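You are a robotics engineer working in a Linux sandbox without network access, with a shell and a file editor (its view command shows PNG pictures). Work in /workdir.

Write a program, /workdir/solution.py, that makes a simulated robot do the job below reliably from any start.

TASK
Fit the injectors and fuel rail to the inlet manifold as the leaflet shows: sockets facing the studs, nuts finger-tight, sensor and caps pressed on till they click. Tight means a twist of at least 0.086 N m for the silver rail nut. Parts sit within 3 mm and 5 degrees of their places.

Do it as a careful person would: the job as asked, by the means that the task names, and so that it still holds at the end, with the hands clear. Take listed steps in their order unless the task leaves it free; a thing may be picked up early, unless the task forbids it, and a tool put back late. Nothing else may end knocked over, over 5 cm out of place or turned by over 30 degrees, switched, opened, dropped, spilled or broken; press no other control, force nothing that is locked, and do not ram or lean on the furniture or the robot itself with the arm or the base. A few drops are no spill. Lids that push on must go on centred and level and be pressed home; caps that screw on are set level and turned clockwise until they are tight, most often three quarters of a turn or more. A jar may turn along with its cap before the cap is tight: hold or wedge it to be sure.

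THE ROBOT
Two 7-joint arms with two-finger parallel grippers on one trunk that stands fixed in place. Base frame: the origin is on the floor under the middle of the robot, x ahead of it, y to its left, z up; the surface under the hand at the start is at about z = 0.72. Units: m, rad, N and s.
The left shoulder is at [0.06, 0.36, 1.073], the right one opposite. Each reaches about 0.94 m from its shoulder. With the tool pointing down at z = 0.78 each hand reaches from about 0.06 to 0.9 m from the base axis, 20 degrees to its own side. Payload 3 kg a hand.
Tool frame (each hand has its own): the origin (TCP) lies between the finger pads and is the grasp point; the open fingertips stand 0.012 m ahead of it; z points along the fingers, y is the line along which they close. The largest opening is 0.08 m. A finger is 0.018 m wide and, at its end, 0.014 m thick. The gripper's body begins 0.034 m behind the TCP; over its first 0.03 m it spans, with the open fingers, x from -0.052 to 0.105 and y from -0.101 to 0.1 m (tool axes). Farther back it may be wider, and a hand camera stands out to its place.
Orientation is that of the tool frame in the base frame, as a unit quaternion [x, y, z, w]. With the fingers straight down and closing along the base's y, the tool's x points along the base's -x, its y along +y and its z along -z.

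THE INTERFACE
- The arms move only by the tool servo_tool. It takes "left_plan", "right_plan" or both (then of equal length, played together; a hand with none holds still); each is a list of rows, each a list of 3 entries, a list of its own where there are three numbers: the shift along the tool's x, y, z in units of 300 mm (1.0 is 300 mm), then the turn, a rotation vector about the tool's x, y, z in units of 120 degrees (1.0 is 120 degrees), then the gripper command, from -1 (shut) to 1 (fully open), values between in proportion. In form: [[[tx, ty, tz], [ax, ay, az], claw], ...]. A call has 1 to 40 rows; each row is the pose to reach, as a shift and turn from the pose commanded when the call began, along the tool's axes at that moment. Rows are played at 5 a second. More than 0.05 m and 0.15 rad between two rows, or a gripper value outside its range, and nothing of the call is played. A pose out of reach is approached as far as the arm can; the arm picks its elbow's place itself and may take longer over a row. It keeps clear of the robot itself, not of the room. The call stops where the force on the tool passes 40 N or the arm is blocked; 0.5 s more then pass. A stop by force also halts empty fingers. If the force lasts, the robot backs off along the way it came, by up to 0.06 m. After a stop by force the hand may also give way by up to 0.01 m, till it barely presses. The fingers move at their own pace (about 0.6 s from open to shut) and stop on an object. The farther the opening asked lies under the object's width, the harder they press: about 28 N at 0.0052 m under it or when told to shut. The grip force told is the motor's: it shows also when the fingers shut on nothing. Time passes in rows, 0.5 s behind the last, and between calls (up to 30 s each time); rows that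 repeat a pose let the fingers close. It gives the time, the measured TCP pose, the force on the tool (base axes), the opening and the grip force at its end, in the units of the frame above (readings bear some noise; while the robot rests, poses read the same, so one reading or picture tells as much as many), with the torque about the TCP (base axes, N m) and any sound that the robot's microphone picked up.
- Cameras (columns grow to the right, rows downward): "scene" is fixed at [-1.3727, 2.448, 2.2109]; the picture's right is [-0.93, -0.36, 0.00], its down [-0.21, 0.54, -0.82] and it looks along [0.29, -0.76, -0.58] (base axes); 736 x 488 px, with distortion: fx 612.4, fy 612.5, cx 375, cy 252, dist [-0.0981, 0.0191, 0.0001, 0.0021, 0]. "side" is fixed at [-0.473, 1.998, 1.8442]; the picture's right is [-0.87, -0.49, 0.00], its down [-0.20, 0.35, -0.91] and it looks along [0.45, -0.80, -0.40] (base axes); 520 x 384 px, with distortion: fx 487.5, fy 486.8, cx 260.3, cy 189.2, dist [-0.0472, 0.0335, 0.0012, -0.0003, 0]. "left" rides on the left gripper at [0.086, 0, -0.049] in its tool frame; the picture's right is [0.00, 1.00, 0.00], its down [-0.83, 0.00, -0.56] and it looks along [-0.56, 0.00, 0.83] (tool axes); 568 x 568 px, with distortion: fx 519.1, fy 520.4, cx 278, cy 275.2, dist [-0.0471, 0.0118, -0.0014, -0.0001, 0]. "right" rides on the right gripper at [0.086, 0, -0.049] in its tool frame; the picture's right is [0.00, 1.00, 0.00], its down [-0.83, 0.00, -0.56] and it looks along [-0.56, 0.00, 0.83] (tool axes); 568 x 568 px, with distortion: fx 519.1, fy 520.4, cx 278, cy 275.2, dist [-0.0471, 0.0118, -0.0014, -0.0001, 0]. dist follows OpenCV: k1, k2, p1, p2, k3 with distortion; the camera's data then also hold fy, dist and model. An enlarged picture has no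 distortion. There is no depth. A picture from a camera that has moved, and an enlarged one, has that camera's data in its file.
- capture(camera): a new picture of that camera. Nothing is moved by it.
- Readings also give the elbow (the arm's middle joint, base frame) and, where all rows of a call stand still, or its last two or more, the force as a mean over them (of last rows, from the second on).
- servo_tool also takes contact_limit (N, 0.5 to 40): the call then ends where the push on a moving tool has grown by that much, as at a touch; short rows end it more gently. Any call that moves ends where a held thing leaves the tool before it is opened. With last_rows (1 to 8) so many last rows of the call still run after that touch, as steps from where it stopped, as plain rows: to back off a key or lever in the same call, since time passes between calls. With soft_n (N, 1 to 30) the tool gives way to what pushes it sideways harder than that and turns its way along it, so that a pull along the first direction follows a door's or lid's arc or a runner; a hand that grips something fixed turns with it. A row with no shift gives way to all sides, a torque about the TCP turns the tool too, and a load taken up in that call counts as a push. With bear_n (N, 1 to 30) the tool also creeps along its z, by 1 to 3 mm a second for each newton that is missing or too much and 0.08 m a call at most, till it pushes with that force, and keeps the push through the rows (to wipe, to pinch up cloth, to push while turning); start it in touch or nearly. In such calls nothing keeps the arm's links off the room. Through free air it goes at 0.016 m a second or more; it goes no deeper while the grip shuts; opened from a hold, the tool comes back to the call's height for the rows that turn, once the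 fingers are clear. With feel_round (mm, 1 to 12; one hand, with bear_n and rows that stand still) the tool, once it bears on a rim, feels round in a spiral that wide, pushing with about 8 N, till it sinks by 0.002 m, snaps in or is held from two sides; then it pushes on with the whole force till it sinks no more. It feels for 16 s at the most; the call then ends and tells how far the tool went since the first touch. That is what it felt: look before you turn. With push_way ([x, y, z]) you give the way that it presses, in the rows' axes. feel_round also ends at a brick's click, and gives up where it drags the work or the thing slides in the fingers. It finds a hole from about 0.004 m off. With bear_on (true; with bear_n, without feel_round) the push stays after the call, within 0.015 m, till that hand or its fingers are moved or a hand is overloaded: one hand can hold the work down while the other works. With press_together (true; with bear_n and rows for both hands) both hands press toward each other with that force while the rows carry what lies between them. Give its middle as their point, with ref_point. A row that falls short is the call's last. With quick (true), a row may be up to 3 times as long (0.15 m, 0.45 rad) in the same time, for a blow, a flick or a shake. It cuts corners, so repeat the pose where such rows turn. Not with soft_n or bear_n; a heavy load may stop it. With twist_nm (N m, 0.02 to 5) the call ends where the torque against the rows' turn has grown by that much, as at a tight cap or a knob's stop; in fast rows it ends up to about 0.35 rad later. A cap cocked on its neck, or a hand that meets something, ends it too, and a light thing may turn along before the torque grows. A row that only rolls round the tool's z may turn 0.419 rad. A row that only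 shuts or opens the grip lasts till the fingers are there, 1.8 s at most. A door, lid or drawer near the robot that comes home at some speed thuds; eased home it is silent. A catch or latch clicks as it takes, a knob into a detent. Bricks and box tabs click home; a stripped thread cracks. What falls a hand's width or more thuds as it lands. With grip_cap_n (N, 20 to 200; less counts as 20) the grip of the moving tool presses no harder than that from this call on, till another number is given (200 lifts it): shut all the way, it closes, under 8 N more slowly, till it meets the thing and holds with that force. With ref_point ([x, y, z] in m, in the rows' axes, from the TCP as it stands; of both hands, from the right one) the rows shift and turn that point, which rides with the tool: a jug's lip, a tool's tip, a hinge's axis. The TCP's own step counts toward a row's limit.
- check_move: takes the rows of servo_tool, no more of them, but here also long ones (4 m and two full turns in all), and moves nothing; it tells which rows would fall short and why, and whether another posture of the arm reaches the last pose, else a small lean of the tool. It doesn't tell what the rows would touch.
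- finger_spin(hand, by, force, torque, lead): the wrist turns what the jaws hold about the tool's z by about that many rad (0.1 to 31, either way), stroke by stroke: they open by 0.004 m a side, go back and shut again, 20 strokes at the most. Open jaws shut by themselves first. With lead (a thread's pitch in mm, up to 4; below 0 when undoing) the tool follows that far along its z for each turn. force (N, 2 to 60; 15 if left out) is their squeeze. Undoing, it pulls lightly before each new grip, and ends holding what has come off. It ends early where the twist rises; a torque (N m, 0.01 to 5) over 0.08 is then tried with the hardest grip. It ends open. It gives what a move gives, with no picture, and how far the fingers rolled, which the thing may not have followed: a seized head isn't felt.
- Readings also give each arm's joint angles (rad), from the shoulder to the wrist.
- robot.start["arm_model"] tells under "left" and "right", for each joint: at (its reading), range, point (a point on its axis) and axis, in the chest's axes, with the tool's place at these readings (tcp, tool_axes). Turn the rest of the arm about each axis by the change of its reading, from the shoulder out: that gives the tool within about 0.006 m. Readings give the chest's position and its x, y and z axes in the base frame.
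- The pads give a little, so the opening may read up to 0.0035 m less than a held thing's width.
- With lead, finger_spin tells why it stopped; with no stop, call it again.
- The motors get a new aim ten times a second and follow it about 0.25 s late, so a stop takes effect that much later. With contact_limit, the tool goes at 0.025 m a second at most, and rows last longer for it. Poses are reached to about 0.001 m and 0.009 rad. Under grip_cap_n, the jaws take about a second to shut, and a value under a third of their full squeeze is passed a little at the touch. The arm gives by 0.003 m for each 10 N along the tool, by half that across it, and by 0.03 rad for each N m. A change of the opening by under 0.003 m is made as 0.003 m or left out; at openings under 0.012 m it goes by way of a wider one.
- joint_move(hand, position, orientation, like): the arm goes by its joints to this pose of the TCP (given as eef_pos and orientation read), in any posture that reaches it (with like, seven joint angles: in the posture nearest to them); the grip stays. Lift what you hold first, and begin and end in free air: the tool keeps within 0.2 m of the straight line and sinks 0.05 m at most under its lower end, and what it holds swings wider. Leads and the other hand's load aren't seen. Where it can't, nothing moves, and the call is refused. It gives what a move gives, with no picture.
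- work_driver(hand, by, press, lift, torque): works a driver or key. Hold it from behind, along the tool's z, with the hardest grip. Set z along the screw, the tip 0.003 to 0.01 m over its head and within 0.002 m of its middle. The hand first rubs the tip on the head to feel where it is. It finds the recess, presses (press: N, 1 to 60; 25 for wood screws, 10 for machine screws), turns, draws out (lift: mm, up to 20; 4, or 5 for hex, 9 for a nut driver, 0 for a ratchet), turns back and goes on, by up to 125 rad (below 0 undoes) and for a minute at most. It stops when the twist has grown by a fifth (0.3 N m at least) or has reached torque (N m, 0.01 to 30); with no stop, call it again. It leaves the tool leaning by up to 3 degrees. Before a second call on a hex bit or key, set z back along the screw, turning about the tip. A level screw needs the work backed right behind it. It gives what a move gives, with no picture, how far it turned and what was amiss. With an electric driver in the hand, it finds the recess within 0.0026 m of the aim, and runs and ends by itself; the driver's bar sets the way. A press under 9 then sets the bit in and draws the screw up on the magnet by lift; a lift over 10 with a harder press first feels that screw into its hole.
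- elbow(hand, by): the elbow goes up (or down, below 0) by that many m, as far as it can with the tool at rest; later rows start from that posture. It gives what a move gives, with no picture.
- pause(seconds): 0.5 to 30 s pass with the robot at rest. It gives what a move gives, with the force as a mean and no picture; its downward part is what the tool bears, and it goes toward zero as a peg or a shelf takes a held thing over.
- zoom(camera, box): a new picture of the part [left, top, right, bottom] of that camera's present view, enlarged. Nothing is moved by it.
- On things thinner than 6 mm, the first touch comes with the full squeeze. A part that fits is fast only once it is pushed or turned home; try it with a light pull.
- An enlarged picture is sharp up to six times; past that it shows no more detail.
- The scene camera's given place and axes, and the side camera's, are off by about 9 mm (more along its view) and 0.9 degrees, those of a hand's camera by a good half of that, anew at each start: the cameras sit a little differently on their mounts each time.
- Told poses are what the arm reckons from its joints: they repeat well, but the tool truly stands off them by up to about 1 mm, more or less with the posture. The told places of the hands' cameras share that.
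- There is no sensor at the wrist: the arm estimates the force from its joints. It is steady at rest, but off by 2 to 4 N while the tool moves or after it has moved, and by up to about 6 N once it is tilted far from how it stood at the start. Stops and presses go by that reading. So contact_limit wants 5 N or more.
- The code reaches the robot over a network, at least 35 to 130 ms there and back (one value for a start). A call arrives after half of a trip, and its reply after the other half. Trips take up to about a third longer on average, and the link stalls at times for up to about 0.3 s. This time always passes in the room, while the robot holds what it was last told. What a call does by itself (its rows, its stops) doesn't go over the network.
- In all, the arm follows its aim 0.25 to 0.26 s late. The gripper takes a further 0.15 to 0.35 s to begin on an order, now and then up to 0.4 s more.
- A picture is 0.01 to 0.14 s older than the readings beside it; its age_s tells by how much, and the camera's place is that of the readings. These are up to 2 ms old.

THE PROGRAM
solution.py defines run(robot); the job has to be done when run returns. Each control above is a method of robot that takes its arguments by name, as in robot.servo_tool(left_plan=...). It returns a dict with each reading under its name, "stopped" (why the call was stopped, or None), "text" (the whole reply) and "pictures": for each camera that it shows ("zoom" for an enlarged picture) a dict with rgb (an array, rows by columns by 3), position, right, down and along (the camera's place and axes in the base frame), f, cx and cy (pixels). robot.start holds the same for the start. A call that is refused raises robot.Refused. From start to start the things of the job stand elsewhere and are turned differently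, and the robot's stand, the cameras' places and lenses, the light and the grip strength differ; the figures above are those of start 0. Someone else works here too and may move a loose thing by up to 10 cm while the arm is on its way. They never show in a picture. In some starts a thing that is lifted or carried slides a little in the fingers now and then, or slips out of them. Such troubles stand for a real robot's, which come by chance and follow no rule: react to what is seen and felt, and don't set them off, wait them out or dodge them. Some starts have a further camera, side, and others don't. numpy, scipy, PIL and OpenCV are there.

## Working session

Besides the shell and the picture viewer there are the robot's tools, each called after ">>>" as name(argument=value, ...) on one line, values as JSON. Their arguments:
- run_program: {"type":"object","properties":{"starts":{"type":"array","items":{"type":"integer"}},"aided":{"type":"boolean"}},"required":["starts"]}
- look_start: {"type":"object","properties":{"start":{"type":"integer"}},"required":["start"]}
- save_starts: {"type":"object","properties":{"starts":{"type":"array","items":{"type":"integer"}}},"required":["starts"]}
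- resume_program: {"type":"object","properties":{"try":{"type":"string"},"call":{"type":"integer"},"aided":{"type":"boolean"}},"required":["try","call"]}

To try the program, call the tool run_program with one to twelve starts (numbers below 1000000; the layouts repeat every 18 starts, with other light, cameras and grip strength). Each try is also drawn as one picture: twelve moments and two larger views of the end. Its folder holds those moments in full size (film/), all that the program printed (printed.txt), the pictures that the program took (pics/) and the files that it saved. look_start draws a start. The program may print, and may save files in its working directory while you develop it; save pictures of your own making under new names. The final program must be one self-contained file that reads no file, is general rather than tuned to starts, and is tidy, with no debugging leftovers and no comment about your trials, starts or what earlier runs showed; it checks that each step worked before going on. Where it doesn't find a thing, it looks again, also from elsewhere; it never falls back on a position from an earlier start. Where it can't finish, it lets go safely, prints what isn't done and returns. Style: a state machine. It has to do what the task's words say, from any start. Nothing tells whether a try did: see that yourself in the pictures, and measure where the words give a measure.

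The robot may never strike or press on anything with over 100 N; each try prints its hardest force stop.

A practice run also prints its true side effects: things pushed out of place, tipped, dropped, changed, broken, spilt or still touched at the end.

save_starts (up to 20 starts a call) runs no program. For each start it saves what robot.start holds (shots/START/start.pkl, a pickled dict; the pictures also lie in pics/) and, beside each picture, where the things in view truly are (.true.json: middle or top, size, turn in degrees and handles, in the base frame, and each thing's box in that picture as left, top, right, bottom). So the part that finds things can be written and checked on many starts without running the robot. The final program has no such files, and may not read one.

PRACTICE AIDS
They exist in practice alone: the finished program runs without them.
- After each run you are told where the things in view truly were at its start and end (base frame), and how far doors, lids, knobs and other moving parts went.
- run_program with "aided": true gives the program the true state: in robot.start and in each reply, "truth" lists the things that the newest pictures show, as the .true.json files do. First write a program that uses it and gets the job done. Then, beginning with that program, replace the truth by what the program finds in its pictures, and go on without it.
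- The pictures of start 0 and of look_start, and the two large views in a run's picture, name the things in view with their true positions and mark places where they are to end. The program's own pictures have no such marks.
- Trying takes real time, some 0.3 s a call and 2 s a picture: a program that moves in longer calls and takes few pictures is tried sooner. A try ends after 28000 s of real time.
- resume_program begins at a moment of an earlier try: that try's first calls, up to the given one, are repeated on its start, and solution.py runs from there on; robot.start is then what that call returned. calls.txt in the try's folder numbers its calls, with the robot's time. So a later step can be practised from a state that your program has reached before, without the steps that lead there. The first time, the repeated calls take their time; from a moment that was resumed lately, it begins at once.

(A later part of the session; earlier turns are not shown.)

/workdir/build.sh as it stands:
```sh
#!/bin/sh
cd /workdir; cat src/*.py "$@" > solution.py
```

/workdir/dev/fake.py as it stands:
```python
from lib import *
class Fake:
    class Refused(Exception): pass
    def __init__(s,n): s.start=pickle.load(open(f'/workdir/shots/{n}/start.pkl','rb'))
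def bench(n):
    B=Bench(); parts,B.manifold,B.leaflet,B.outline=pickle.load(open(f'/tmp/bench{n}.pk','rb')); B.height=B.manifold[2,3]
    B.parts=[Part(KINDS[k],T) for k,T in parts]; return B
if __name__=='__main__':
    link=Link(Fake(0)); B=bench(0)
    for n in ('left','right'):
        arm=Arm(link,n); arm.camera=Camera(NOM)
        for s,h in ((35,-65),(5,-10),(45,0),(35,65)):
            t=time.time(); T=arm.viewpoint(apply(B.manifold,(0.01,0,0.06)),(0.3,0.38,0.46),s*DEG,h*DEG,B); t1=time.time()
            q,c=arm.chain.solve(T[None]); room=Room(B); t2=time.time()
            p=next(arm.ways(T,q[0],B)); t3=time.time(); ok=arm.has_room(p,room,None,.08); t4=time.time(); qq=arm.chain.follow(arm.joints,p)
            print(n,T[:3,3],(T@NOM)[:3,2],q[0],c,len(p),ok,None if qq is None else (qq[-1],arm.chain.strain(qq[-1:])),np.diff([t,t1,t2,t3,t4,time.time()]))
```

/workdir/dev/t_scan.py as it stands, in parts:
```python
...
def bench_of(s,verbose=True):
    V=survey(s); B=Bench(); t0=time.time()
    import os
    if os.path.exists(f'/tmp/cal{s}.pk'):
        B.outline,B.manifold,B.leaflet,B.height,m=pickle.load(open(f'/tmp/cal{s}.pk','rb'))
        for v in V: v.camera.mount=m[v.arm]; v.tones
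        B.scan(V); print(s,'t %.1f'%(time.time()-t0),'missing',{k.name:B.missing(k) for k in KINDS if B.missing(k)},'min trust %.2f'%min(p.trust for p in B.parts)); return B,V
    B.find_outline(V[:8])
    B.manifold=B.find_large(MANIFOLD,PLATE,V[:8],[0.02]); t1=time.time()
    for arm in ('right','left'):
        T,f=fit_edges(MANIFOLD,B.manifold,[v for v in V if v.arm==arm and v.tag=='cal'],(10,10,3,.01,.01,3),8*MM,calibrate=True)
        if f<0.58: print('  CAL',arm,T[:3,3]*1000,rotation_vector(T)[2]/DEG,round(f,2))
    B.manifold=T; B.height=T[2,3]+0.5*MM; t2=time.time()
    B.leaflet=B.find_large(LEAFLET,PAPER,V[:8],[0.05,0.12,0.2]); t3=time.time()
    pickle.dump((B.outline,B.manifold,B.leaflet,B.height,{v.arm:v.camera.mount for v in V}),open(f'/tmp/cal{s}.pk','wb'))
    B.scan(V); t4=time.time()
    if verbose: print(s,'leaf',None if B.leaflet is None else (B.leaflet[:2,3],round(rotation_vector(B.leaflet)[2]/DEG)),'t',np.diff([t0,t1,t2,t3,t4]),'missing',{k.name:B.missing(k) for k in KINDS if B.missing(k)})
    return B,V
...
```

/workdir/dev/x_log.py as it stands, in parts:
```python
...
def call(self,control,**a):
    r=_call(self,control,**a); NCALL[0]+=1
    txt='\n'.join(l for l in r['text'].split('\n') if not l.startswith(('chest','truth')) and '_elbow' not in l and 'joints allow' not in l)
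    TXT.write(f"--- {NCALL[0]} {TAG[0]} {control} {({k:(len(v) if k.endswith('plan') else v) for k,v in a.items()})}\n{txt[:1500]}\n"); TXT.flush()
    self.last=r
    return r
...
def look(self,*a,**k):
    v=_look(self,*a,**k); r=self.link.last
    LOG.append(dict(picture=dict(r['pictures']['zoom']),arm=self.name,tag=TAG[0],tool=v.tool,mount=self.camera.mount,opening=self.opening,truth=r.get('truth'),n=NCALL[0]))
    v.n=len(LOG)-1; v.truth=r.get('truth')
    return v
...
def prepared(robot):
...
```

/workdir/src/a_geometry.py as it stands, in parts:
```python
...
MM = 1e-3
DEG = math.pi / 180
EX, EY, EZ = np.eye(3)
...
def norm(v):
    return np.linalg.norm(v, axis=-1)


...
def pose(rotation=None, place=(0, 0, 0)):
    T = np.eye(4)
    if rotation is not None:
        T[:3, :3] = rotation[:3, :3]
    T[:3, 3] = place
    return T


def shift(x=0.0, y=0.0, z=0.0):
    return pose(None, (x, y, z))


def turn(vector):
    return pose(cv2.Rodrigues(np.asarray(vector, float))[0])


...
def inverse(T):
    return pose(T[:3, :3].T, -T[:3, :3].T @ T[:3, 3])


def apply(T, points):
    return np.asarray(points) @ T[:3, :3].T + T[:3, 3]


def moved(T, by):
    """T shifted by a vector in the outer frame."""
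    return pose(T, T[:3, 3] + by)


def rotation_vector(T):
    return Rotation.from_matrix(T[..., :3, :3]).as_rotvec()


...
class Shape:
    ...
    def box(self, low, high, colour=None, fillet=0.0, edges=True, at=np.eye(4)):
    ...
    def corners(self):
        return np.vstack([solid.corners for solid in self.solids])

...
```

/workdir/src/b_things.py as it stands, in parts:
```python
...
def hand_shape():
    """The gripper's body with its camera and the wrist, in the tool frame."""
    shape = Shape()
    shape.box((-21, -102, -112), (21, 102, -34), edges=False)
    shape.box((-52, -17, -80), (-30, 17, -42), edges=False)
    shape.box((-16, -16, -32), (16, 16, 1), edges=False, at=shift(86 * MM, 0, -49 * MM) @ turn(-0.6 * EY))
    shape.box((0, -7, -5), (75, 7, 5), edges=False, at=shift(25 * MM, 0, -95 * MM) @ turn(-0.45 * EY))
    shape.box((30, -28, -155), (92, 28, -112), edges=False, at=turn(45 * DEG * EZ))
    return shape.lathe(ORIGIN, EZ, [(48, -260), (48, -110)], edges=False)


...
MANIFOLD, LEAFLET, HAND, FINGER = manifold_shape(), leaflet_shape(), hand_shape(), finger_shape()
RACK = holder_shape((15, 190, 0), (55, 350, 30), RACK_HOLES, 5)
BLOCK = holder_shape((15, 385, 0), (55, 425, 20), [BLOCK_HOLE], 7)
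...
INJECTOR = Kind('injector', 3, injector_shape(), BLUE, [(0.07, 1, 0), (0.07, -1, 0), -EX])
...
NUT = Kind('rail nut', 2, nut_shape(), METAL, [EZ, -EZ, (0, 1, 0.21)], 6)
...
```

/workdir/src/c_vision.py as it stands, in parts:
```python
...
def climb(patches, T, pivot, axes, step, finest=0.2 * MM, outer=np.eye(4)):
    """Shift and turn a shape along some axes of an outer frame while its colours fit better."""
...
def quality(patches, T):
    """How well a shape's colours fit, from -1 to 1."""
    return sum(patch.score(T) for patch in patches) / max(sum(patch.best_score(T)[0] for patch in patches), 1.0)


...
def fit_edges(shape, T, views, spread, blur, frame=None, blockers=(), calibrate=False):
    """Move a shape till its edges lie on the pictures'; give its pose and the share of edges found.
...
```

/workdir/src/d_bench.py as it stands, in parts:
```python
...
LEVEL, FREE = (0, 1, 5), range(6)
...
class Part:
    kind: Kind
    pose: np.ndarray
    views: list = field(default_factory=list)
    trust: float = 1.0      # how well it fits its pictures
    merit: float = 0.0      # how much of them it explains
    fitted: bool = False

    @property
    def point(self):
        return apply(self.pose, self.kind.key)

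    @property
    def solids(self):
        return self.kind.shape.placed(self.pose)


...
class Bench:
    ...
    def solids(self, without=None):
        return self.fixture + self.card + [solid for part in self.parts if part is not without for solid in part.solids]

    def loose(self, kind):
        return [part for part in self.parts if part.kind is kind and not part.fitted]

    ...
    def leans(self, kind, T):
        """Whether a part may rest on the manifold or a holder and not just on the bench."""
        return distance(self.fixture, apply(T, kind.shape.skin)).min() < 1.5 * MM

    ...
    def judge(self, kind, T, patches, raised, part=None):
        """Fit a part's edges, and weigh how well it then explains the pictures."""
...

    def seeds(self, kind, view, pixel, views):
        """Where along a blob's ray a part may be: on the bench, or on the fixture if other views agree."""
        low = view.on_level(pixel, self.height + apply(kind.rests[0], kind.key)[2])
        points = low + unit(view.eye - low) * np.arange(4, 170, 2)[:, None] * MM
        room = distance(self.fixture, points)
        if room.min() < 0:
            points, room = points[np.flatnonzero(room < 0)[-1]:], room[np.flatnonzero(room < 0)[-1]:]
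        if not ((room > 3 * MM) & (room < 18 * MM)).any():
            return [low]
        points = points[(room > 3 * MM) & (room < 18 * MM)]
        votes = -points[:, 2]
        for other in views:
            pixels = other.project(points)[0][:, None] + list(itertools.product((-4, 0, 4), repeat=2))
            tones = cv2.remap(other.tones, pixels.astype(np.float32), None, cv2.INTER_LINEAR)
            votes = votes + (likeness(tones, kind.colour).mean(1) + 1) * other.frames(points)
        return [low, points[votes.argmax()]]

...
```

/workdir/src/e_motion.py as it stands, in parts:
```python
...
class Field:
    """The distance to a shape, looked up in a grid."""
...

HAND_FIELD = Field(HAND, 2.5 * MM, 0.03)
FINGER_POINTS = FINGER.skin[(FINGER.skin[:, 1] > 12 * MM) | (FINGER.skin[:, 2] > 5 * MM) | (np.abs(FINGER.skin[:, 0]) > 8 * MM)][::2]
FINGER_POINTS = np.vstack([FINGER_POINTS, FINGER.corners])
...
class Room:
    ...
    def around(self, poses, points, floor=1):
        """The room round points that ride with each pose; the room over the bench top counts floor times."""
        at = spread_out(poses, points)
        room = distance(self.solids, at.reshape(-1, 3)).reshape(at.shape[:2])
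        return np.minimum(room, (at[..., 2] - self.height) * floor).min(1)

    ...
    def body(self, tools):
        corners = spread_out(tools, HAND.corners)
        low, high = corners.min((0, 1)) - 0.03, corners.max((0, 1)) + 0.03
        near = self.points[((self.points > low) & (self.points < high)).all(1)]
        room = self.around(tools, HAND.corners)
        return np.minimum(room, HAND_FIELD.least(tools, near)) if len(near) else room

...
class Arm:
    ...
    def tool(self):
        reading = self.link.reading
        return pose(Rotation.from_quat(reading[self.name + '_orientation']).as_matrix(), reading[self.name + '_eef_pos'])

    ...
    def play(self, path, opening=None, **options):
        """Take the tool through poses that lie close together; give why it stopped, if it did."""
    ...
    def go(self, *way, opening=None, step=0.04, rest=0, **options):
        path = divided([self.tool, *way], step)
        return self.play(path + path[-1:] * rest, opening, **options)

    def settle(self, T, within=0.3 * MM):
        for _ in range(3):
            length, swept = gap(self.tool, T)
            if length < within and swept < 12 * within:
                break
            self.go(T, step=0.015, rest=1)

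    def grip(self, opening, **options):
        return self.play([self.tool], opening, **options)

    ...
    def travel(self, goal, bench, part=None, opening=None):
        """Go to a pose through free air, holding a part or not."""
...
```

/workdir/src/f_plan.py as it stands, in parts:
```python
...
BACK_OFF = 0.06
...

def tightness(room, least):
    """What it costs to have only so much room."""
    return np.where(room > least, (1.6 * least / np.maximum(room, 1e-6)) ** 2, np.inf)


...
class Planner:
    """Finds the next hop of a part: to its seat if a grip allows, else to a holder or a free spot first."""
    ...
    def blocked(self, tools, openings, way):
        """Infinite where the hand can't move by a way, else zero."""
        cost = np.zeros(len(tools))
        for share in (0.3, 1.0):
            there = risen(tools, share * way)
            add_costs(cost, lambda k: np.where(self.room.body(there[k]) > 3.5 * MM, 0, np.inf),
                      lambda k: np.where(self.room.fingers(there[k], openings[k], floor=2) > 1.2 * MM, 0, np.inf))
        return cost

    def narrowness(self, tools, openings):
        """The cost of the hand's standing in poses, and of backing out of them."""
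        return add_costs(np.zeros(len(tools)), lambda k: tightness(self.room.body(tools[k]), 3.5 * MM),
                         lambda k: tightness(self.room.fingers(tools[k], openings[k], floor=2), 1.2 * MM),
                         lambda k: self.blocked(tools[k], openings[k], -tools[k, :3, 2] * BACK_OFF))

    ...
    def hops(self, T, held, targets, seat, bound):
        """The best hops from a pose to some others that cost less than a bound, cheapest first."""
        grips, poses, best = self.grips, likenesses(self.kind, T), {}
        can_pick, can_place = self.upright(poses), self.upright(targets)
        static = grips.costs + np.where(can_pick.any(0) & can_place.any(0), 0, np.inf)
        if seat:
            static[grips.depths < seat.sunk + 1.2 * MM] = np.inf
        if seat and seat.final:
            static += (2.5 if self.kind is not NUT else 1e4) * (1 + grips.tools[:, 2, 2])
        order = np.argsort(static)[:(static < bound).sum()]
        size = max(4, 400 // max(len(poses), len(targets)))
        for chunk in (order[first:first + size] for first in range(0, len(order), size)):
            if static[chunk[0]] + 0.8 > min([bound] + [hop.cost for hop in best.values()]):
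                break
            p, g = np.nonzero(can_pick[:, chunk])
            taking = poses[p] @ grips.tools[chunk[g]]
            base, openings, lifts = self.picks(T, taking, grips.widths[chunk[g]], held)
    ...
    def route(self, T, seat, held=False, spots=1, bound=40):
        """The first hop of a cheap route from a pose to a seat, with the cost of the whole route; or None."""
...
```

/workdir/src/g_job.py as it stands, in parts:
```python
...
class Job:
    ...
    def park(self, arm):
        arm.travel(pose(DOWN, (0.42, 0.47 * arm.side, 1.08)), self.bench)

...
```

```bash
cd /workdir && python3 - <<'E'
p='src/b_things.py'; s=open(p).read()
a=s.index("    shape.box((-21, -102, -112)"); b=s.index("    shape.box((0, -7, -5)")
s=s[:a]+'''    for x, y, front in ((16, 89, -34), (12, 96, -36), (20, 90, -38), (12, 102, -41), (18.5, 98, -46), (27, 25, -60)):
        shape.box((-x, -y, -112), (x, y, front), edges=False)
    shape.box((-51, -17, -80), (-20, 17, -44.5), edges=False)
    shape.box((-11.5, -12, -28), (11.5, 12, -4.5), edges=False, at=shift(82.5 * MM, 0, -51 * MM) @ turn(-0.6 * EY))
'''+s[b:]
open(p,'w').write(s)
p='src/e_motion.py'; s=open(p).read()
s=s.replace("HAND_FIELD = Field(HAND, 2.5 * MM, 0.03)\n","""HAND_FIELD = Field(HAND, 2 * MM, 0.03)
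HAND_POINTS = np.vstack([HAND.corners[(HAND.corners[:, 2] > -0.11) | (np.abs(HAND.corners[:, :2]).max(1) > 0.03)],
                         np.array([(x, y, z) for x, z in ((16, -34), (-16, -34), (20, -38), (-20, -38)) for y in range(-80, 81, 10)]) * MM])
""")
s=s.replace("room = self.around(tools, HAND.corners)","room = self.around(tools, HAND_POINTS)")
open(p,'w').write(s)
p='src/f_plan.py'; s=open(p).read()
s=s.replace("self.room.body(there[k]) > 3.5 * MM","self.room.body(there[k]) > 2 * MM").replace("tightness(self.room.body(tools[k]), 3.5 * MM)","tightness(self.room.body(tools[k]), 2 * MM, 7 * MM)").replace("floor=2), 1.2 * MM),\n","floor=2), 1.2 * MM, 2 * MM),\n")
s=s.replace("""def tightness(room, least):
    \"\"\"What it costs to have only so much room.\"\"\"
    return np.where(room > least, (1.6 * least / np.maximum(room, 1e-6)) ** 2, np.inf)""","""def tightness(room, least, snug):
    \"\"\"What it costs to have only so much room.\"\"\"
    return np.where(room > least, (snug / np.maximum(room, 1e-6)) ** 2, np.inf)""")
s=s.replace("tightness(self.room.body(tools[k]), 2 * MM, 7 * MM)","tightness(self.room.body(tools[k]), 2 * MM, 5.5 * MM)")
open(p,'w').write(s)
E
python3 - <<'E'
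import sys; sys.path.insert(0,'/workdir/dev')
from lib import *
print(HAND.solids[7].corners[::1]*1e3)
E
(python3 dev/t_plan.py "[0,5,9]" q > /tmp/p1.txt 2>&1 &  python3 dev/t_plan.py "[11,12,17]" q > /tmp/p2.txt 2>&1; wait); cat /tmp/p1.txt /tmp/p2.txt | grep -v "air sens\|rail nut"
```

```text
[[ 88.82 -12.   -80.6 ]
 [ 75.55 -12.   -61.21]
 [ 88.82  12.   -80.6 ]
 [ 75.55  12.   -61.21]
 [107.8  -12.   -67.62]
 [ 94.53 -12.   -48.22]
 [107.8   12.   -67.62]
 [ 94.53  12.   -48.22]]
== start 0 [0.63 0.13]
  injector [-96.  95.   9.] 0.9s NONE
  injector [ 49. 158.   9.] 4.1s l spot[0.4  0.04] c12.2 th90 pick11 tip56 m14 yaw-139 | l holder(35, 215) c4.8 th80 pick11 tip55 m14 yaw150 | l SEAT c0.6 th0 pick0 tip53 m14 yaw0
== start 5 [ 0.68 -0.02]
  injector [232. 341.   8.] 1.0s NONE
== start 9 [ 0.63 -0.07]
  injector [ 26. 161.   9.] 0.5s NONE
== start 11 [0.58 0.13]
  injector [25. 55. 41.] 1.2s NONE
  no injector
== start 12 [0.63 0.13]
  seal     [123.  56.   6.] 0.9s NONE
  injector [-126.   58.    9.] 2.0s l holder(35, 215) c11.3 th70 pick20 tip58 m8 yaw150 | l SEAT c0.6 th0 pick0 tip47 m14 yaw0
  injector [ 39. 144.  12.] 3.4s l spot[ 0.5  -0.05] c14.7 th90 pick12 tip38 m5 yaw41 | l holder(35, 215) c5.1 th80 pick11 tip55 m14 yaw150 | l SEAT c0.6 th0 pick0 tip53 m14 yaw0
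== start 17 [ 0.58 -0.02]
  injector [10. 27. 14.] 1.0s NONE
  injector [136. 137.   9.] 3.4s l spot[0.37 0.12] c15.1 th90 pick26 tip56 m5 yaw41 | r holder(35, 215) c5.4 th80 pick11 tip58 m14 yaw-180 | r SEAT c0.7 th0 pick0 tip53 m14 yaw0
```

```bash
cd /workdir && python3 - <<'E'
p='src/f_plan.py'; s=open(p).read()
s=s.replace("held","standing").replace("(2.5 if self.kind is not NUT else 1e4)","(5 if self.kind is not NUT else 1e4)")
open(p,'w').write(s)
p='src/d_bench.py'; s=open(p).read()
s=s.replace("    fitted: bool = False\n","    fitted: bool = False\n    standing: bool = False  # in a holder\n")
s=s.replace('''    def seeds(self,''','''    def refit(self, part, views):
        """The part as new views, together with its old ones, show it; None if it isn't there."""
        kind = part.kind
        fresh = self.patches(kind, part.point, views, part)
        if not fresh:
            return None
        raised = part.standing or part.fitted or self.leans(kind, part.pose)
        patches = self.patches(kind, part.point, views + part.views, part) if raised else fresh
        _, T = climb(patches, part.pose, kind.key, FREE if raised else LEVEL, 2 * MM)
        return self.judge(kind, T, patches, raised, part) if quality(fresh, T) > 0.2 else None

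    def seeds(self,''')
open(p,'w').write(s)
E
cat > dev/x_mech.py <<'E'
def say(*a): print(*a); TXT.write('## '+' '.join(map(str,a))+'\n')
def sound(job):
    return [l for l in job.link.last['text'].split('\n') if not l.startswith(('left','right','chest','t:'))]
def true_of(v,p):
    if not v.truth: return None
    t=min(v.truth,key=lambda t:norm(np.array(t['centre'])-p)); return t
def take(job,part,seat):
    B=job.bench
    for i in range(3):
        hop=Planner(B,job.arms,part).route(part.pose,seat,part.standing); arm=hop.arm
        for o in job.arms:
            if o is not arm and abs(o.tool[1,3])<0.45 or o is not arm and o.tool[0,3]>0.45: job.park(o)
        arm.travel(hop.pick@shift(z=-BACK_OFF),B,opening=hop.opening)
        TAG[0]='pre '+part.kind.name
        v=arm.look(apply(part.pose,part.kind.shape.middle),part.kind.shape.radius+15*MM); new=B.refit(part,[v])
        d=new.pose@inverse(part.pose); say('pre',part.kind.name,arm.name,'pic',v.n,'moved',(new.point-part.point)/MM,'deg',rotation_vector(d)/DEG,'trust %.2f'%new.trust)
        far=norm(new.point-part.point)>3*MM; part.pose=new.pose
        if not far: break
    pick=d@hop.pick
    arm.go(pick@shift(z=-0.015),step=0.02); arm.settle(pick@shift(z=-0.015))
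    st=arm.go(pick,contact_limit=8,step=0.005); arm.settle(pick)
    arm.grip(0); G=inverse(pick@inverse(hop.grip))@arm.tool
    say(' grip',st,'open %.1f of %.1f'%(arm.opening/MM,hop.width/MM),'force',job.link.reading[arm.name+'_gripper_force'],'off',(inverse(pick)@arm.tool)[:3,3]/MM)
    arm.go(moved(arm.tool,hop.lift),step=0.015); part.pose=arm.tool@inverse(hop.grip); part.standing=False
    return hop
def hover(job,hop):
    B=job.bench; arm=hop.arm; part=hop.part; kind=part.kind; way=(hop.seat.way if hop.seat else 0)*MM
    arm.travel(moved(hop.target@hop.grip,(way+0.02)*EZ),B,part)
    arm.go(moved(hop.target@hop.grip,(way+0.008)*EZ),step=0.015); arm.settle(moved(hop.target@hop.grip,(way+0.008)*EZ))
    T0=arm.tool@inverse(hop.grip); part.pose=T0; TAG[0]='hover '+kind.name
    v=arm.look(T0[:3,3]*.6+.4*apply(T0,kind.shape.middle),max(0.04,kind.shape.radius+0.01))
    T,f=fit_edges(kind.shape,T0,[v],(1,.3,1.5,.5,3,.5),1.5*MM,frame=arm.tool,blockers=B.solids(part))
    off=np.zeros(3); f2=0
    if hop.seat:
        shape=MANIFOLD if hop.seat.final else RACK if kind is INJECTOR else BLOCK
        M,f2=fit_edges(shape,B.manifold,[v],(1,1,.7,0,0,0),1.2*MM,blockers=[s for p in B.parts for s in p.solids]); off=M[:3,3]-B.manifold[:3,3]
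    e=inverse(arm.tool)@T@inverse(T0)@arm.tool
    say(' hover pic',v.n,'held',e[:3,3]/MM,rotation_vector(e)/DEG,'%.2f'%f,'seat',off/MM,'%.2f'%f2,'open %.1f'%(arm.opening/MM))
    home=moved(hop.target,off)@inverse(T)@arm.tool
    return home,way
def rep(job,arm,home,what,st=None):
    say('  ',what,'at',(arm.tool[:3,3]-home[:3,3])/MM,'F',arm.force,'op %.1f'%(arm.opening/MM),'|',[s[:170] for s in sound(job)])
def insert(job,hop,home,way):
    arm=hop.arm; TAG[0]='insert'
    arm.go(moved(home,(way+0.003)*EZ),step=0.01); arm.settle(moved(home,(way+0.003)*EZ)); rep(job,arm,home,'above')
    st=arm.go(moved(home,-1.5*MM*EZ),contact_limit=6,step=0.003); rep(job,arm,home,'touch')
    if hop.seat and hop.part.kind is not NUT:
        down=(-arm.tool[2,:3]).tolist()
        if arm.tool[2,3]-home[2,3]>1.5*MM:
            arm.play([arm.tool]*5,bear_n=20,feel_round=3,push_way=down); rep(job,arm,home,'feel')
        if hop.seat.final:
            arm.play([arm.tool]*8,bear_n=28,push_way=down); rep(job,arm,home,'bear')
def release(job,hop):
    arm=hop.arm; arm.grip(hop.width+7*MM); arm.go(arm.tool@shift(z=-BACK_OFF),step=0.02)
    part=hop.part; part.pose=hop.target; part.views=[]; part.fitted=bool(hop.seat and hop.seat.final); part.standing=bool(hop.seat and not hop.seat.final)
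    TAG[0]='after'; v=arm.look(apply(part.pose,part.kind.shape.middle),part.kind.shape.radius+15*MM); t=true_of(v,apply(part.pose,part.kind.shape.middle))
    if t: say('   after pic',v.n,t['name'],apply(inverse(job.bench.manifold),t['centre'])/MM,'tilt',t['tilt'],'yaw',t['yaw'],t['foot_top_z'])
def run2(robot):
    job=prepared(robot); B=job.bench
    for seat in job.seats:
        part=min(B.loose(seat.kind),key=lambda p:norm(p.point-seat.home(B)[:3,3]))
        while not part.fitted:
            hop=take(job,part,seat); home,way=hover(job,hop); insert(job,hop,home,way)
            if part.kind is NUT and hop.seat:
                for i in range(4):
                    job.link.call('finger_spin',hand=hop.arm.name,by=31,lead=1.25,torque=0.1); rep(job,hop.arm,home,'spin')
                    if job.link.last['stopped']: break
            release(job,hop)
E
./build.sh dev/x_log.py dev/x_mech.py
```

```text
(no output)
```

>>> run_program(starts=[2], aided=true)

```text
start 2: the program ran to its end; ended at 993 s after 523 calls; force stops 0; side effects: none; picture: runs/013_start2/film.png
truly, at the start (base frame, m): fuel injector middle [0.78, 0.467, 0.728], turned 173.0 degrees; injector seal middle [0.86, 0.291, 0.726], turned 86.0 degrees; fuel injector middle [0.553, 0.274, 0.728], turned -58.0 degrees; injector seal middle [0.822, 0.401, 0.726], turned 149.0 degrees; fuel injector middle [0.545, 0.17, 0.728], turned -33.0 degrees; rail spacer middle [0.562, 0.067, 0.735], turned 128.0 degrees; rail spacer middle [0.568, -0.011, 0.735], turned -4.0 degrees; fuel rail middle [0.779, -0.155, 0.74], turned -106.0 degrees; silver rail nut middle [0.751, -0.434, 0.725], turned -61.0 degrees; air sensor middle [0.614, 0.426, 0.731], turned 134.0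 degrees; yellow vacuum cap middle [0.668, -0.284, 0.728], turned -54.0 degrees; red valve cap middle [0.657, 0.399, 0.728], turned 62.0 degrees
truly, at the end (base frame, m): injector seal middle [0.678, 0.158, 0.782], turned -128.0 degrees; fuel injector middle [0.672, 0.158, 0.804], turned -90.0 degrees; injector seal middle [0.678, 0.002, 0.782], turned 164.0 degrees; fuel injector middle [0.671, 0.08, 0.804], turned -89.0 degrees; injector seal middle [0.678, 0.08, 0.782], turned 105.0 degrees; fuel injector middle [0.672, 0.002, 0.804], turned -91.0 degrees; rail spacer middle [0.639, 0.042, 0.843], turned 131.0 degrees; rail spacer middle [0.639, 0.119, 0.843], turned -15.0 degrees; fuel rail middle [0.659, 0.092, 0.854], turned -90.0 degrees; air sensor middle [0.746, 0.14, 0.802], turned -90.0 degrees; red valve cap middle [0.679, -0.007, 0.871], turned 33.0 degrees; leaflet middle [1.016, 0.036, 0.853], turned -85.0 degrees
1] F [ 1.9 -1.3  2.2] op 14.0 | ["stopped in row 6 (right hand): the force on the tool changed by as much as was asked; the commanded pose now lies on the row's line, as far along as the tool got"]
   feel at [ 0.36 -0.06  1.01] F [ 1.2 -0.3  1.7] op 14.0 | ['the right tool went since the first touch: [0.0, -0.0003, -0.001]', 'heard: snap', 'stopped in row 5 (right hand): it sank and bears again, or is held from two sides; the commanded pose is now the measured one']
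   bear at [ 0.46 -0.06  0.51] F [-14.5  -8.9  27. ] op 14.0 | []
   after pic 47 yellow vacuum cap [ 74.53 -60.49  81.44] tilt 0 yaw 48.0 [0.792, 0.809]
pre air sensor left pic 48 moved [ 0.89 -0.61  0.14] deg [-0.    0.    0.32] trust 0.85
 grip None open 37.4 of 37.9 force 30.0 off [ 0.25 -0.66  0.49]
 hover pic 49 held [-0.5   0.02 -1.36] [ 0.   -0.56  0.29] 0.53 seat [0. 0. 0.] 0.00 open 37.4
   above at [-0.12 -0.48  2.52] F [-0.5  0.9 -2.7] op 37.4 | []
   touch at [-0.12 -0.78  1.22] F [ 0.9  1.1 -1.1] op 37.4 | ["stopped in row 2 (left hand): the force on the tool changed by as much as was asked; the commanded pose now lies on the row's line, as far along as the tool got"]
   after pic 50 air sensor [-225.48  -74.48   11.49] tilt 90 yaw 141.0 [0.72, 0.742]
pre air sensor left pic 51 moved [-2.94 -0.68  0.75] deg [-0.   -0.   -0.81] trust 0.87
pre air sensor left pic 52 moved [ 0.62 -0.16  0.14] deg [-0.   -0.   -0.44] trust 0.85
 grip None open 37.1 of 37.9 force 29.5 off [-0.01 -0.12 -0.42]
 hover pic 53 held [ 0.07  0.   -0.56] [-0.02  0.26 -0.01] 0.88 seat [-0.67  0.31  0.3 ] 0.75 open 37.1
   above at [-0.47 -0.14 15.83] F [ 1.  -1.9 -3. ] op 37.1 | []
   touch at [-0.47  0.36 -0.17] F [ 1.  -0.1  0.3] op 37.1 | []
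   after pic 54 air sensor [ 39.55 408.51  21.41] tilt 0 yaw 120.0 [0.727, 0.756]
pre air sensor left pic 55 moved [-0.09  0.73 -0.32] deg [ 0.38 -0.84 -0.04] trust 0.76
 grip None open 21.3 of 21.8 force 29.8 off [-0.18 -0.64  0.58]
 hover pic 56 held [ 0.2   0.01 -1.58] [0.04 2.33 0.07] 0.66 seat [-1.34 -0.39  0.31] 0.58 open 21.3
   above at [ 0.35 -0.31 16.4 ] F [ 1.2  1.7 -2.4] op 21.3 | []
   touch at [0.45 0.29 1.3 ] F [ 1.   0.5 -1.5] op 21.3 | ["stopped in row 6 (left hand): the force on the tool changed by as much as was asked; the commanded pose now lies on the row's line, as far along as the tool got"]
   bear at [ 0.05  0.19 -0.  ] F [-14.2   6.   27.7] op 21.3 | ['heard: snap']
   after pic 57 air sensor [67.54 59.51 82.43] tilt 0 yaw -90.0 [0.787, 0.816]
```

```bash
cd /workdir && cut -c1-330 runs/013_start2/printed.txt | sed "s/the force on the tool changed by as much as was asked; the commanded.*/CONTACT/; s/; the commanded pose.*//" | head -150
```

```text
pre seal left pic 0 moved [-1.5  -0.87  0.21] deg [ 0.   -0.   -6.47] trust 0.45
 grip None open 12.9 of 19.0 force 29.9 off [-0.25 -0.2   0.13]
 hover pic 1 held [-0.11 -0.15 -0.71] [0.07 1.04 0.01] 0.28 seat [-0.12 -0.46  0.43] 0.57 open 12.9
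   above at [-0.1   0.15  6.86] F [ 0.5  0.  -2.7] op 12.9 | []
   touch at [-0.   -0.65 -0.64] F [-0.1  0.5  0.1] op 12.9 | ["stopped in row 3 (left hand): CONTACT
   bear at [ 0.3  -0.75 -0.74] F [-9.1  6.8 27.6] op 13.6 | []
   after pic 2 injector seal [ -0.48 -78.49  62.45] tilt 0 yaw 164.0 [0.776, 0.788]
pre seal left pic 3 moved [0.6  0.   0.24] deg [ 0.    0.   34.48] trust 0.88
 grip None open 12.9 of 19.0 force 30.1 off [-0.31 -0.   -0.17]
 hover pic 4 held [-0.01  0.01 -0.61] [ 0.03  0.03 -0.  ] 0.19 seat [-0.2  -0.17  0.63] 0.63 open 12.9
   above at [ 0.14 -0.11  7.12] F [ 1.8  0.  -2.3] op 12.9 | []
   touch at [ 0.14 -0.01 -0.18] F [ 2.5 -0.3  1.7] op 12.9 | []
   bear at [ 0.24 -0.11 -0.38] F [-8.6  4.7 27. ] op 12.9 | []
   after pic 5 injector seal [-0.47 -0.49 62.45] tilt 0 yaw 105.0 [0.776, 0.788]
pre seal left pic 6 moved [-0.05 -0.07  0.37] deg [ 0.    0.   58.18] trust 0.79
 grip None open 12.9 of 19.0 force 29.7 off [ 0.45  0.16 -0.  ]
 hover pic 7 held [-0.35  0.02 -1.3 ] [-0.01  0.16 -0.  ] 0.21 seat [-0.19 -0.15  0.44] 0.66 open 12.9
   above at [0.05 0.47 6.9 ] F [ 0.6  0.2 -1.2] op 12.9 | []
   touch at [ 0.35 -0.23  0.3 ] F [-0.7  0.3  2. ] op 12.9 | []
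   bear at [ 0.45 -0.33  0.2 ] F [-13.4   4.6  29. ] op 13.3 | []
   after pic 8 injector seal [-0.47 77.51 62.44] tilt 0 yaw -129.0 [0.776, 0.788]
pre injector left pic 9 moved [-0.01  0.33  0.15] deg [ 0.   -0.    0.14] trust 0.41
 grip None open 29.4 of 30.5 force 30.2 off [ 0.23 -0.15 -0.21]
 hover pic 10 held [-0.27 -0.12 -0.06] [ 0.1 -0.5 -0.3] 0.61 seat [-0.39  0.5  -0.12] 0.56 open 29.4
   above at [-0.05 -0.32 27.53] F [ 2.4  0.4 -1.1] op 29.4 | []
   touch at [ 0.05 -0.22  0.23] F [ 2.1  0.3 -0.5] op 29.4 | ["stopped in row 10 (left hand): CONTACT
   after pic 11 fuel injector [ 31.54 209.51  46.42] tilt 0 yaw -30.0 [0.726, 0.806]
pre injector left pic 12 moved [ 0.74  1.29 -0.22] deg [-0.33  0.35  0.16] trust 0.35
 grip None open 16.4 of 17.0 force 29.8 off [ 0.14 -0.39 -0.34]
 hover pic 13 held [ 1.21  0.1  -0.9 ] [-0.08 -1.16  0.04] 0.56 seat [-0.01 -0.02  0.47] 0.64 open 16.4
   above at [-0.25 -0.16 27.11] F [ 0.9  1.7 -1.6] op 16.4 | []
   touch at [ 0.05 -0.16  0.51] F [-0.2  0.8  2.8] op 16.4 | []
   bear at [ 3.15 -1.06 -0.19] F [-3.7  4.2 27.8] op 16.4 | []
   after pic 14 fuel injector [ -7.47 -78.49  84.46] tilt 0 yaw -91.0 [0.764, 0.844]
pre injector left pic 15 moved [ 0.45 -0.5   0.27] deg [ 0.   -0.   -0.08] trust 0.36
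 grip None open 29.4 of 30.5 force 30.1 off [-0.25  0.91 -0.08]
 hover pic 16 held [ 0.15 -0.13 -0.53] [-0.26 -0.77 -0.12] 0.61 seat [-0.52  0.71 -0.17] 0.66 open 29.4
   above at [-0.35  0.08 27.16] F [ 1.2  0.6 -1.1] op 29.4 | []
   touch at [-0.25 -0.32  0.16] F [ 1.  -0.7 -0.9] op 29.4 | ["stopped in row 10 (left hand): CONTACT
   after pic 17 fuel injector [ 31.54 209.51  46.42] tilt 0 yaw -31.0 [0.726, 0.806]
pre injector left pic 18 moved [ 0.69  1.8  -0.12] deg [-0.27  0.   -0.75] trust 0.36
 grip None open 16.1 of 17.0 force 29.6 off [0.58 0.3  0.26]
 hover pic 19 held [ 0.78 -0.01 -1.66] [ 0.16 -0.24 -0.58] 0.60 seat [-0.21 -0.15  0.38] 0.67 open 16.1
   above at [ 0.57 -0.15 27.24] F [-0.2  0.1 -2.5] op 16.1 | []
   touch at [0.57 0.15 0.34] F [0.9 0.7 2. ] op 16.1 | []
   bear at [ 2.87 -0.75 -1.06] F [-1.9  3.5 27.6] op 16.1 | []
   after pic 20 fuel injector [-7.47 -0.49 84.45] tilt 0 yaw -89.0 [0.764, 0.844]
pre injector left pic 21 moved [-0.26 -0.56  0.29] deg [-0.   -0.   -0.43] trust 0.44
 grip None open 29.4 of 30.5 force 30.0 off [0.06 0.11 0.44]
 hover pic 22 held [-0.32 -0.12  0.25] [-0.49 -3.92 -0.32] 0.55 seat [-0.43  0.62 -0.15] 0.55 open 29.4
   above at [-0.62  0.2  26.27] F [ 1.3  0.4 -1.6] op 29.4 | []
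   touch at [-0.42  0.4  -0.03] F [0.4 0.6 0. ] op 29.4 | ["stopped in row 10 (left hand): CONTACT
   after pic 23 fuel injector [ 31.54 209.51  46.42] tilt 0 yaw -31.0 [0.726, 0.806]
pre injector left pic 24 moved [ 0.95  0.97 -0.03] deg [-0.57  0.13 -1.63] trust 0.36
 grip None open 16.1 of 17.0 force 29.6 off [ 0.48 -0.13 -0.25]
 hover pic 25 held [ 0.69  0.19 -1.08] [-0.14 -0.92 -0.15] 0.52 seat [-0.17 -0.18  0.25] 0.72 open 16.1
   above at [ 0.04 -0.2  27.18] F [ 1.7  1.2 -1.8] op 16.1 | []
   touch at [0.24 0.1  0.58] F [2.2 0.2 1.4] op 16.1 | []
   bear at [ 2.84 -0.6  -0.42] F [-0.6  4.  26.2] op 16.1 | []
   after pic 26 fuel injector [-7.46 77.51 84.44] tilt 0 yaw -90.0 [0.764, 0.844]
pre spacer right pic 27 moved [1.08 0.23 0.06] deg [-0.    0.   -5.62] trust 0.78
 grip None open 16.1 of 17.0 force 29.5 off [-0.08  0.03  0.19]
 hover pic 28 held [-0.38  0.32 -0.34] [-0.15 -0.37 -0.01] 0.73 seat [ 0.94 -0.05 -0.06] 0.54 open 16.1
   above at [ 0.06  0.88 48.25] F [-0.1  0.4  2.1] op 16.1 | []
   touch at [ 0.26 -0.12 -0.15] F [ 0.2 -0.5  4.5] op 16.1 | []
   bear at [ 0.86  0.18 -0.75] F [-8.1 -6.3 28.9] op 16.1 | []
   after pic 29 rail spacer [-39.46 -38.48 123.46] tilt 0 yaw 131.0 [0.828, 0.858]
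pre spacer left pic 30 moved [ 0.3  -0.03  0.32] deg [0.   0.   8.44] trust 0.70
 grip None open 15.7 of 17.0 force 30.0 off [-0.15 -0.15  0.8 ]
 hover pic 31 held [-0.43  0.03 -0.76] [-0.02  0.67  0.  ] 0.74 seat [-0.11 -0.05  0.56] 0.71 open 15.7
   above at [-0.13  0.1  49.36] F [ 1.8 -1.   0.5] op 15.7 | []
   touch at [ 0.07 -0.3  -0.54] F [ 1.2 -0.1  1. ] op 15.7 | []
   bear at [ 1.67 -0.4  -1.14] F [-5.   3.8 27.7] op 15.7 | []
   after pic 32 rail spacer [-39.46  38.52 123.45] tilt 0 yaw -16.0 [0.828, 0.858]
pre fuel rail right pic 33 moved [ 0.49 -0.14  0.36] deg [ 0.   -0.    0.02] trust 0.47
 grip None open 18.9 of 18.8 force 29.5 off [-0.    0.57  0.24]
 hover pic 34 held [ 0.03  0.25 -0.76] [-0.08  0.34  0.01] 0.69 seat [-0.02  0.05 -0.32] 0.56 open 18.9
   above at [ 0.4   0.34 19.23] F [-0.4 -0.2 -2.3] op 18.9 | []
   touch at [-0.8  -0.16  0.33] F [ 0.9 -1.2  0.7] op 18.9 | ["stopped in row 7 (right hand): CONTACT
   bear at [ 0.4   0.64 -0.27] F [-6.6 -6.3 24.4] op 18.9 | []
   after pic 35 fuel rail [-19.46  11.52 134.45] tilt 1 yaw -90.0 [0.833, 0.875]
pre rail nut left pic 36 moved [ 0.34 -0.63  0.27] deg [ 0.   -0.    0.12] trust 0.30
 grip None open 12.6 of 13.0 force 29.8 off [ 0.07 -0.28  0.17]
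 hover pic 37 held [0.76 0.05 1.53] [-0.05 -0.2  -0.01] 0.74 seat [-0.22 -0.17  0.55] 0.59 open 12.3
   above at [-0.05 -0.33 14.88] F [ 2.   1.2 -1.7] op 12.3 | []
   touch at [-0.15 -0.03  7.88] F [ 2.  -0.4 -0.5] op 12.3 | ["stopped in row 4 (left hand): CONTACT
   spin at [-0.85  0.57  4.28] F [ 2.2 -0.4  0.1] op 21.3 | ['fingers rolled: 19.199', 'strokes: 7']
   spin at [-0.85  0.57  1.98] F [ 1.   1.3 -2. ] op 21.3 | ['fingers rolled: 15.708', 'strokes: 6']
   spin at [-1.25  0.37  1.68] F [ 1.4  1.5 -2.8] op 21.3 | ['fingers rolled: 2.374', 'strokes: 3', 'stopped: the twist at the wrist rose to the torque asked for']
   after pic 38 silver rail nut [-40.46 -39.48 148.46] tilt 0 yaw 33.0 [0.862, 0.873]
pre rail nut right pic 39 moved [ 1.33 -0.14  0.26] deg [-0.    0.   -3.81] trust 0.32
 grip None open 12.6 of 13.0 force 30.1 off [-0.13 -0.3  -0.34]
 hover pic 40 held [ 0.18  0.28 -0.44] [-0.1   2.    0.01] 0.73 seat [0.57 0.12 0.06] 0.58 open 12.6
   above at [ 0.15  0.65 14.92] F [-0.4 -0.7  0.9] op 12.6 | []
   touch at [ 0.45  0.25 11.22] F [-0.3 -0.5  2.1] op 12.6 | ["stopped in row 4 (right hand): CONTACT
   spin at [-0.65  0.15  8.82] F [-0.2  0.1  0.6] op 21.3 | ['fingers rolled: 16.406', 'strokes: 6']
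   spin at [-0.95  0.75  5.42] F [-0.5 -0.6  1.4] op 21.3 | ['fingers rolled: 15.708', 'strokes: 6']
   spin at [-0.65  0.25  5.02] F [ 0.3 -0.2  0.9] op 21.3 | ['fingers rolled: 6.37', 'strokes: 5', 'stopped: the twist at the wrist rose to the torque asked for']
   after pic 41 silver rail nut [-40.45  38.52 148.45] tilt 0 yaw -109.0 [0.862, 0.873]
pre red cap left pic 42 moved [ 0.84 -0.02  0.22] deg [ 0.    0.   32.33] trust 0.87
 grip None open 14.0 of 15.0 force 30.0 off [ 0.18 -0.33  0.32]
 hover pic 43 held [-0.65  0.01 -0.58] [-0.1   1.39  0.  ] 0.65 seat [-0.09 -0.1   0.35] 0.62 open 14.0
   above at [-0.14  0.03 14.9 ] F [ 1.4  1.7 -3.7] op 14.0 | []
   touch at [0.56 0.33 1.1 ] F [ 2.7  0.3 -1. ] op 14.0 | ["stopped in row 6 (left hand): CONTACT
   bear at [ 1.86  0.53 -3.8 ] F [-5.6  7.2 25.3] op 14.0 | ['heard: snap']
   after pic 44 red valve cap [  0.54 -87.48 151.45] tilt 0 yaw 33.0 [0.862, 0.879]
pre yellow cap right pic 45 moved [0.93 0.23 0.15] deg [ 0.    0.   40.95] trust 0.86
 grip None open 14.0 of 15.0 force 29.7 off [-0.58 -0.04 -0.11]
 hover pic 46 held [0.35 0.25 0.24] [0.08 0.94 0.  ] 0.65 seat [-1.36 -0.23 -0.42] 0.52 open 14.0
   above at [-0.04 -0.36 14.61] F [0.7 0.  0.7] op 14.0 | []
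   touch at [0.26 0.24 2.31] F [ 1.9 -1.3  2.2] op 14.0 | ["stopped in row 6 (right hand): CONTACT
   feel at [ 0.36 -0.06  1.01] F [ 1.2 -0.3  1.7] op 14.0 | ['the right tool went since the first touch: [0.0, -0.0003, -0.001]', 'heard: snap', 'stopped in row 5 (right hand): it sank and bears again, or is held from two sides
   bear at [ 0.46 -0.06  0.51] F [-14.5  -8.9  27. ] op 14.0 | []
   after pic 47 yellow vacuum cap [ 74.53 -60.49  81.44] tilt 0 yaw 48.0 [0.792, 0.809]
pre air sensor left pic 48 moved [ 0.89 -0.61  0.14] deg [-0.    0.    0.32] trust 0.85
 grip None open 37.4 of 37.9 force 30.0 off [ 0.25 -0.66  0.49]
 hover pic 49 held [-0.5   0.02 -1.36] [ 0.   -0.56  0.29] 0.53 seat [0. 0. 0.] 0.00 open 37.4
   above at [-0.12 -0.48  2.52] F [-0.5  0.9 -2.7] op 37.4 | []
   touch at [-0.12 -0.78  1.22] F [ 0.9  1.1 -1.1] op 37.4 | ["stopped in row 2 (left hand): CONTACT
   after pic 50 air sensor [-225.48  -74.48   11.49] tilt 90 yaw 141.0 [0.72, 0.742]
pre air sensor left pic 51 moved [-2.94 -0.68  0.75] deg [-0.   -0.   -0.81] trust 0.87
pre air sensor left pic 52 moved [ 0.62 -0.16  0.14] deg [-0.   -0.   -0.44] trust 0.85
 grip None open 37.1 of 37.9 force 29.5 off [-0.01 -0.12 -0.42]
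 hover pic 53 held [ 0.07  0.   -0.56] [-0.02  0.26 -0.01] 0.88 seat [-0.67  0.31  0.3 ] 0.75 open 37.1
   above at [-0.47 -0.14 15.83] F [ 1.  -1.9 -3. ] op 37.1 | []
   touch at [-0.47  0.36 -0.17] F [ 1.  -0.1  0.3] op 37.1 | []
   after pic 54 air sensor [ 39.55 408.51  21.41] tilt 0 yaw 120.0 [0.727, 0.756]
pre air sensor left pic 55 moved [-0.09  0.73 -0.32] deg [ 0.38 -0.84 -0.04] trust 0.76
 grip None open 21.3 of 21.8 force 29.8 off [-0.18 -0.64  0.58]
 hover pic 56 held [ 0.2   0.01 -1.58] [0.04 2.33 0.07] 0.66 seat [-1.34 -0.39  0.31] 0.58 open 21.3
   above at [ 0.35 -0.31 16.4 ] F [ 1.2  1.7 -2.4] op 21.3 | []
   touch at [0.45 0.29 1.3 ] F [ 1.   0.5 -1.5] op 21.3 | ["stopped in row 6 (left hand): CONTACT
   bear at [ 0.05  0.19 -0.  ] F [-14.2   6.   27.7] op 21.3 | ['heard: snap']
   after pic 57 air sensor [67.54 59.51 82.43] tilt 0 yaw -90.0 [0.787, 0.816]
```

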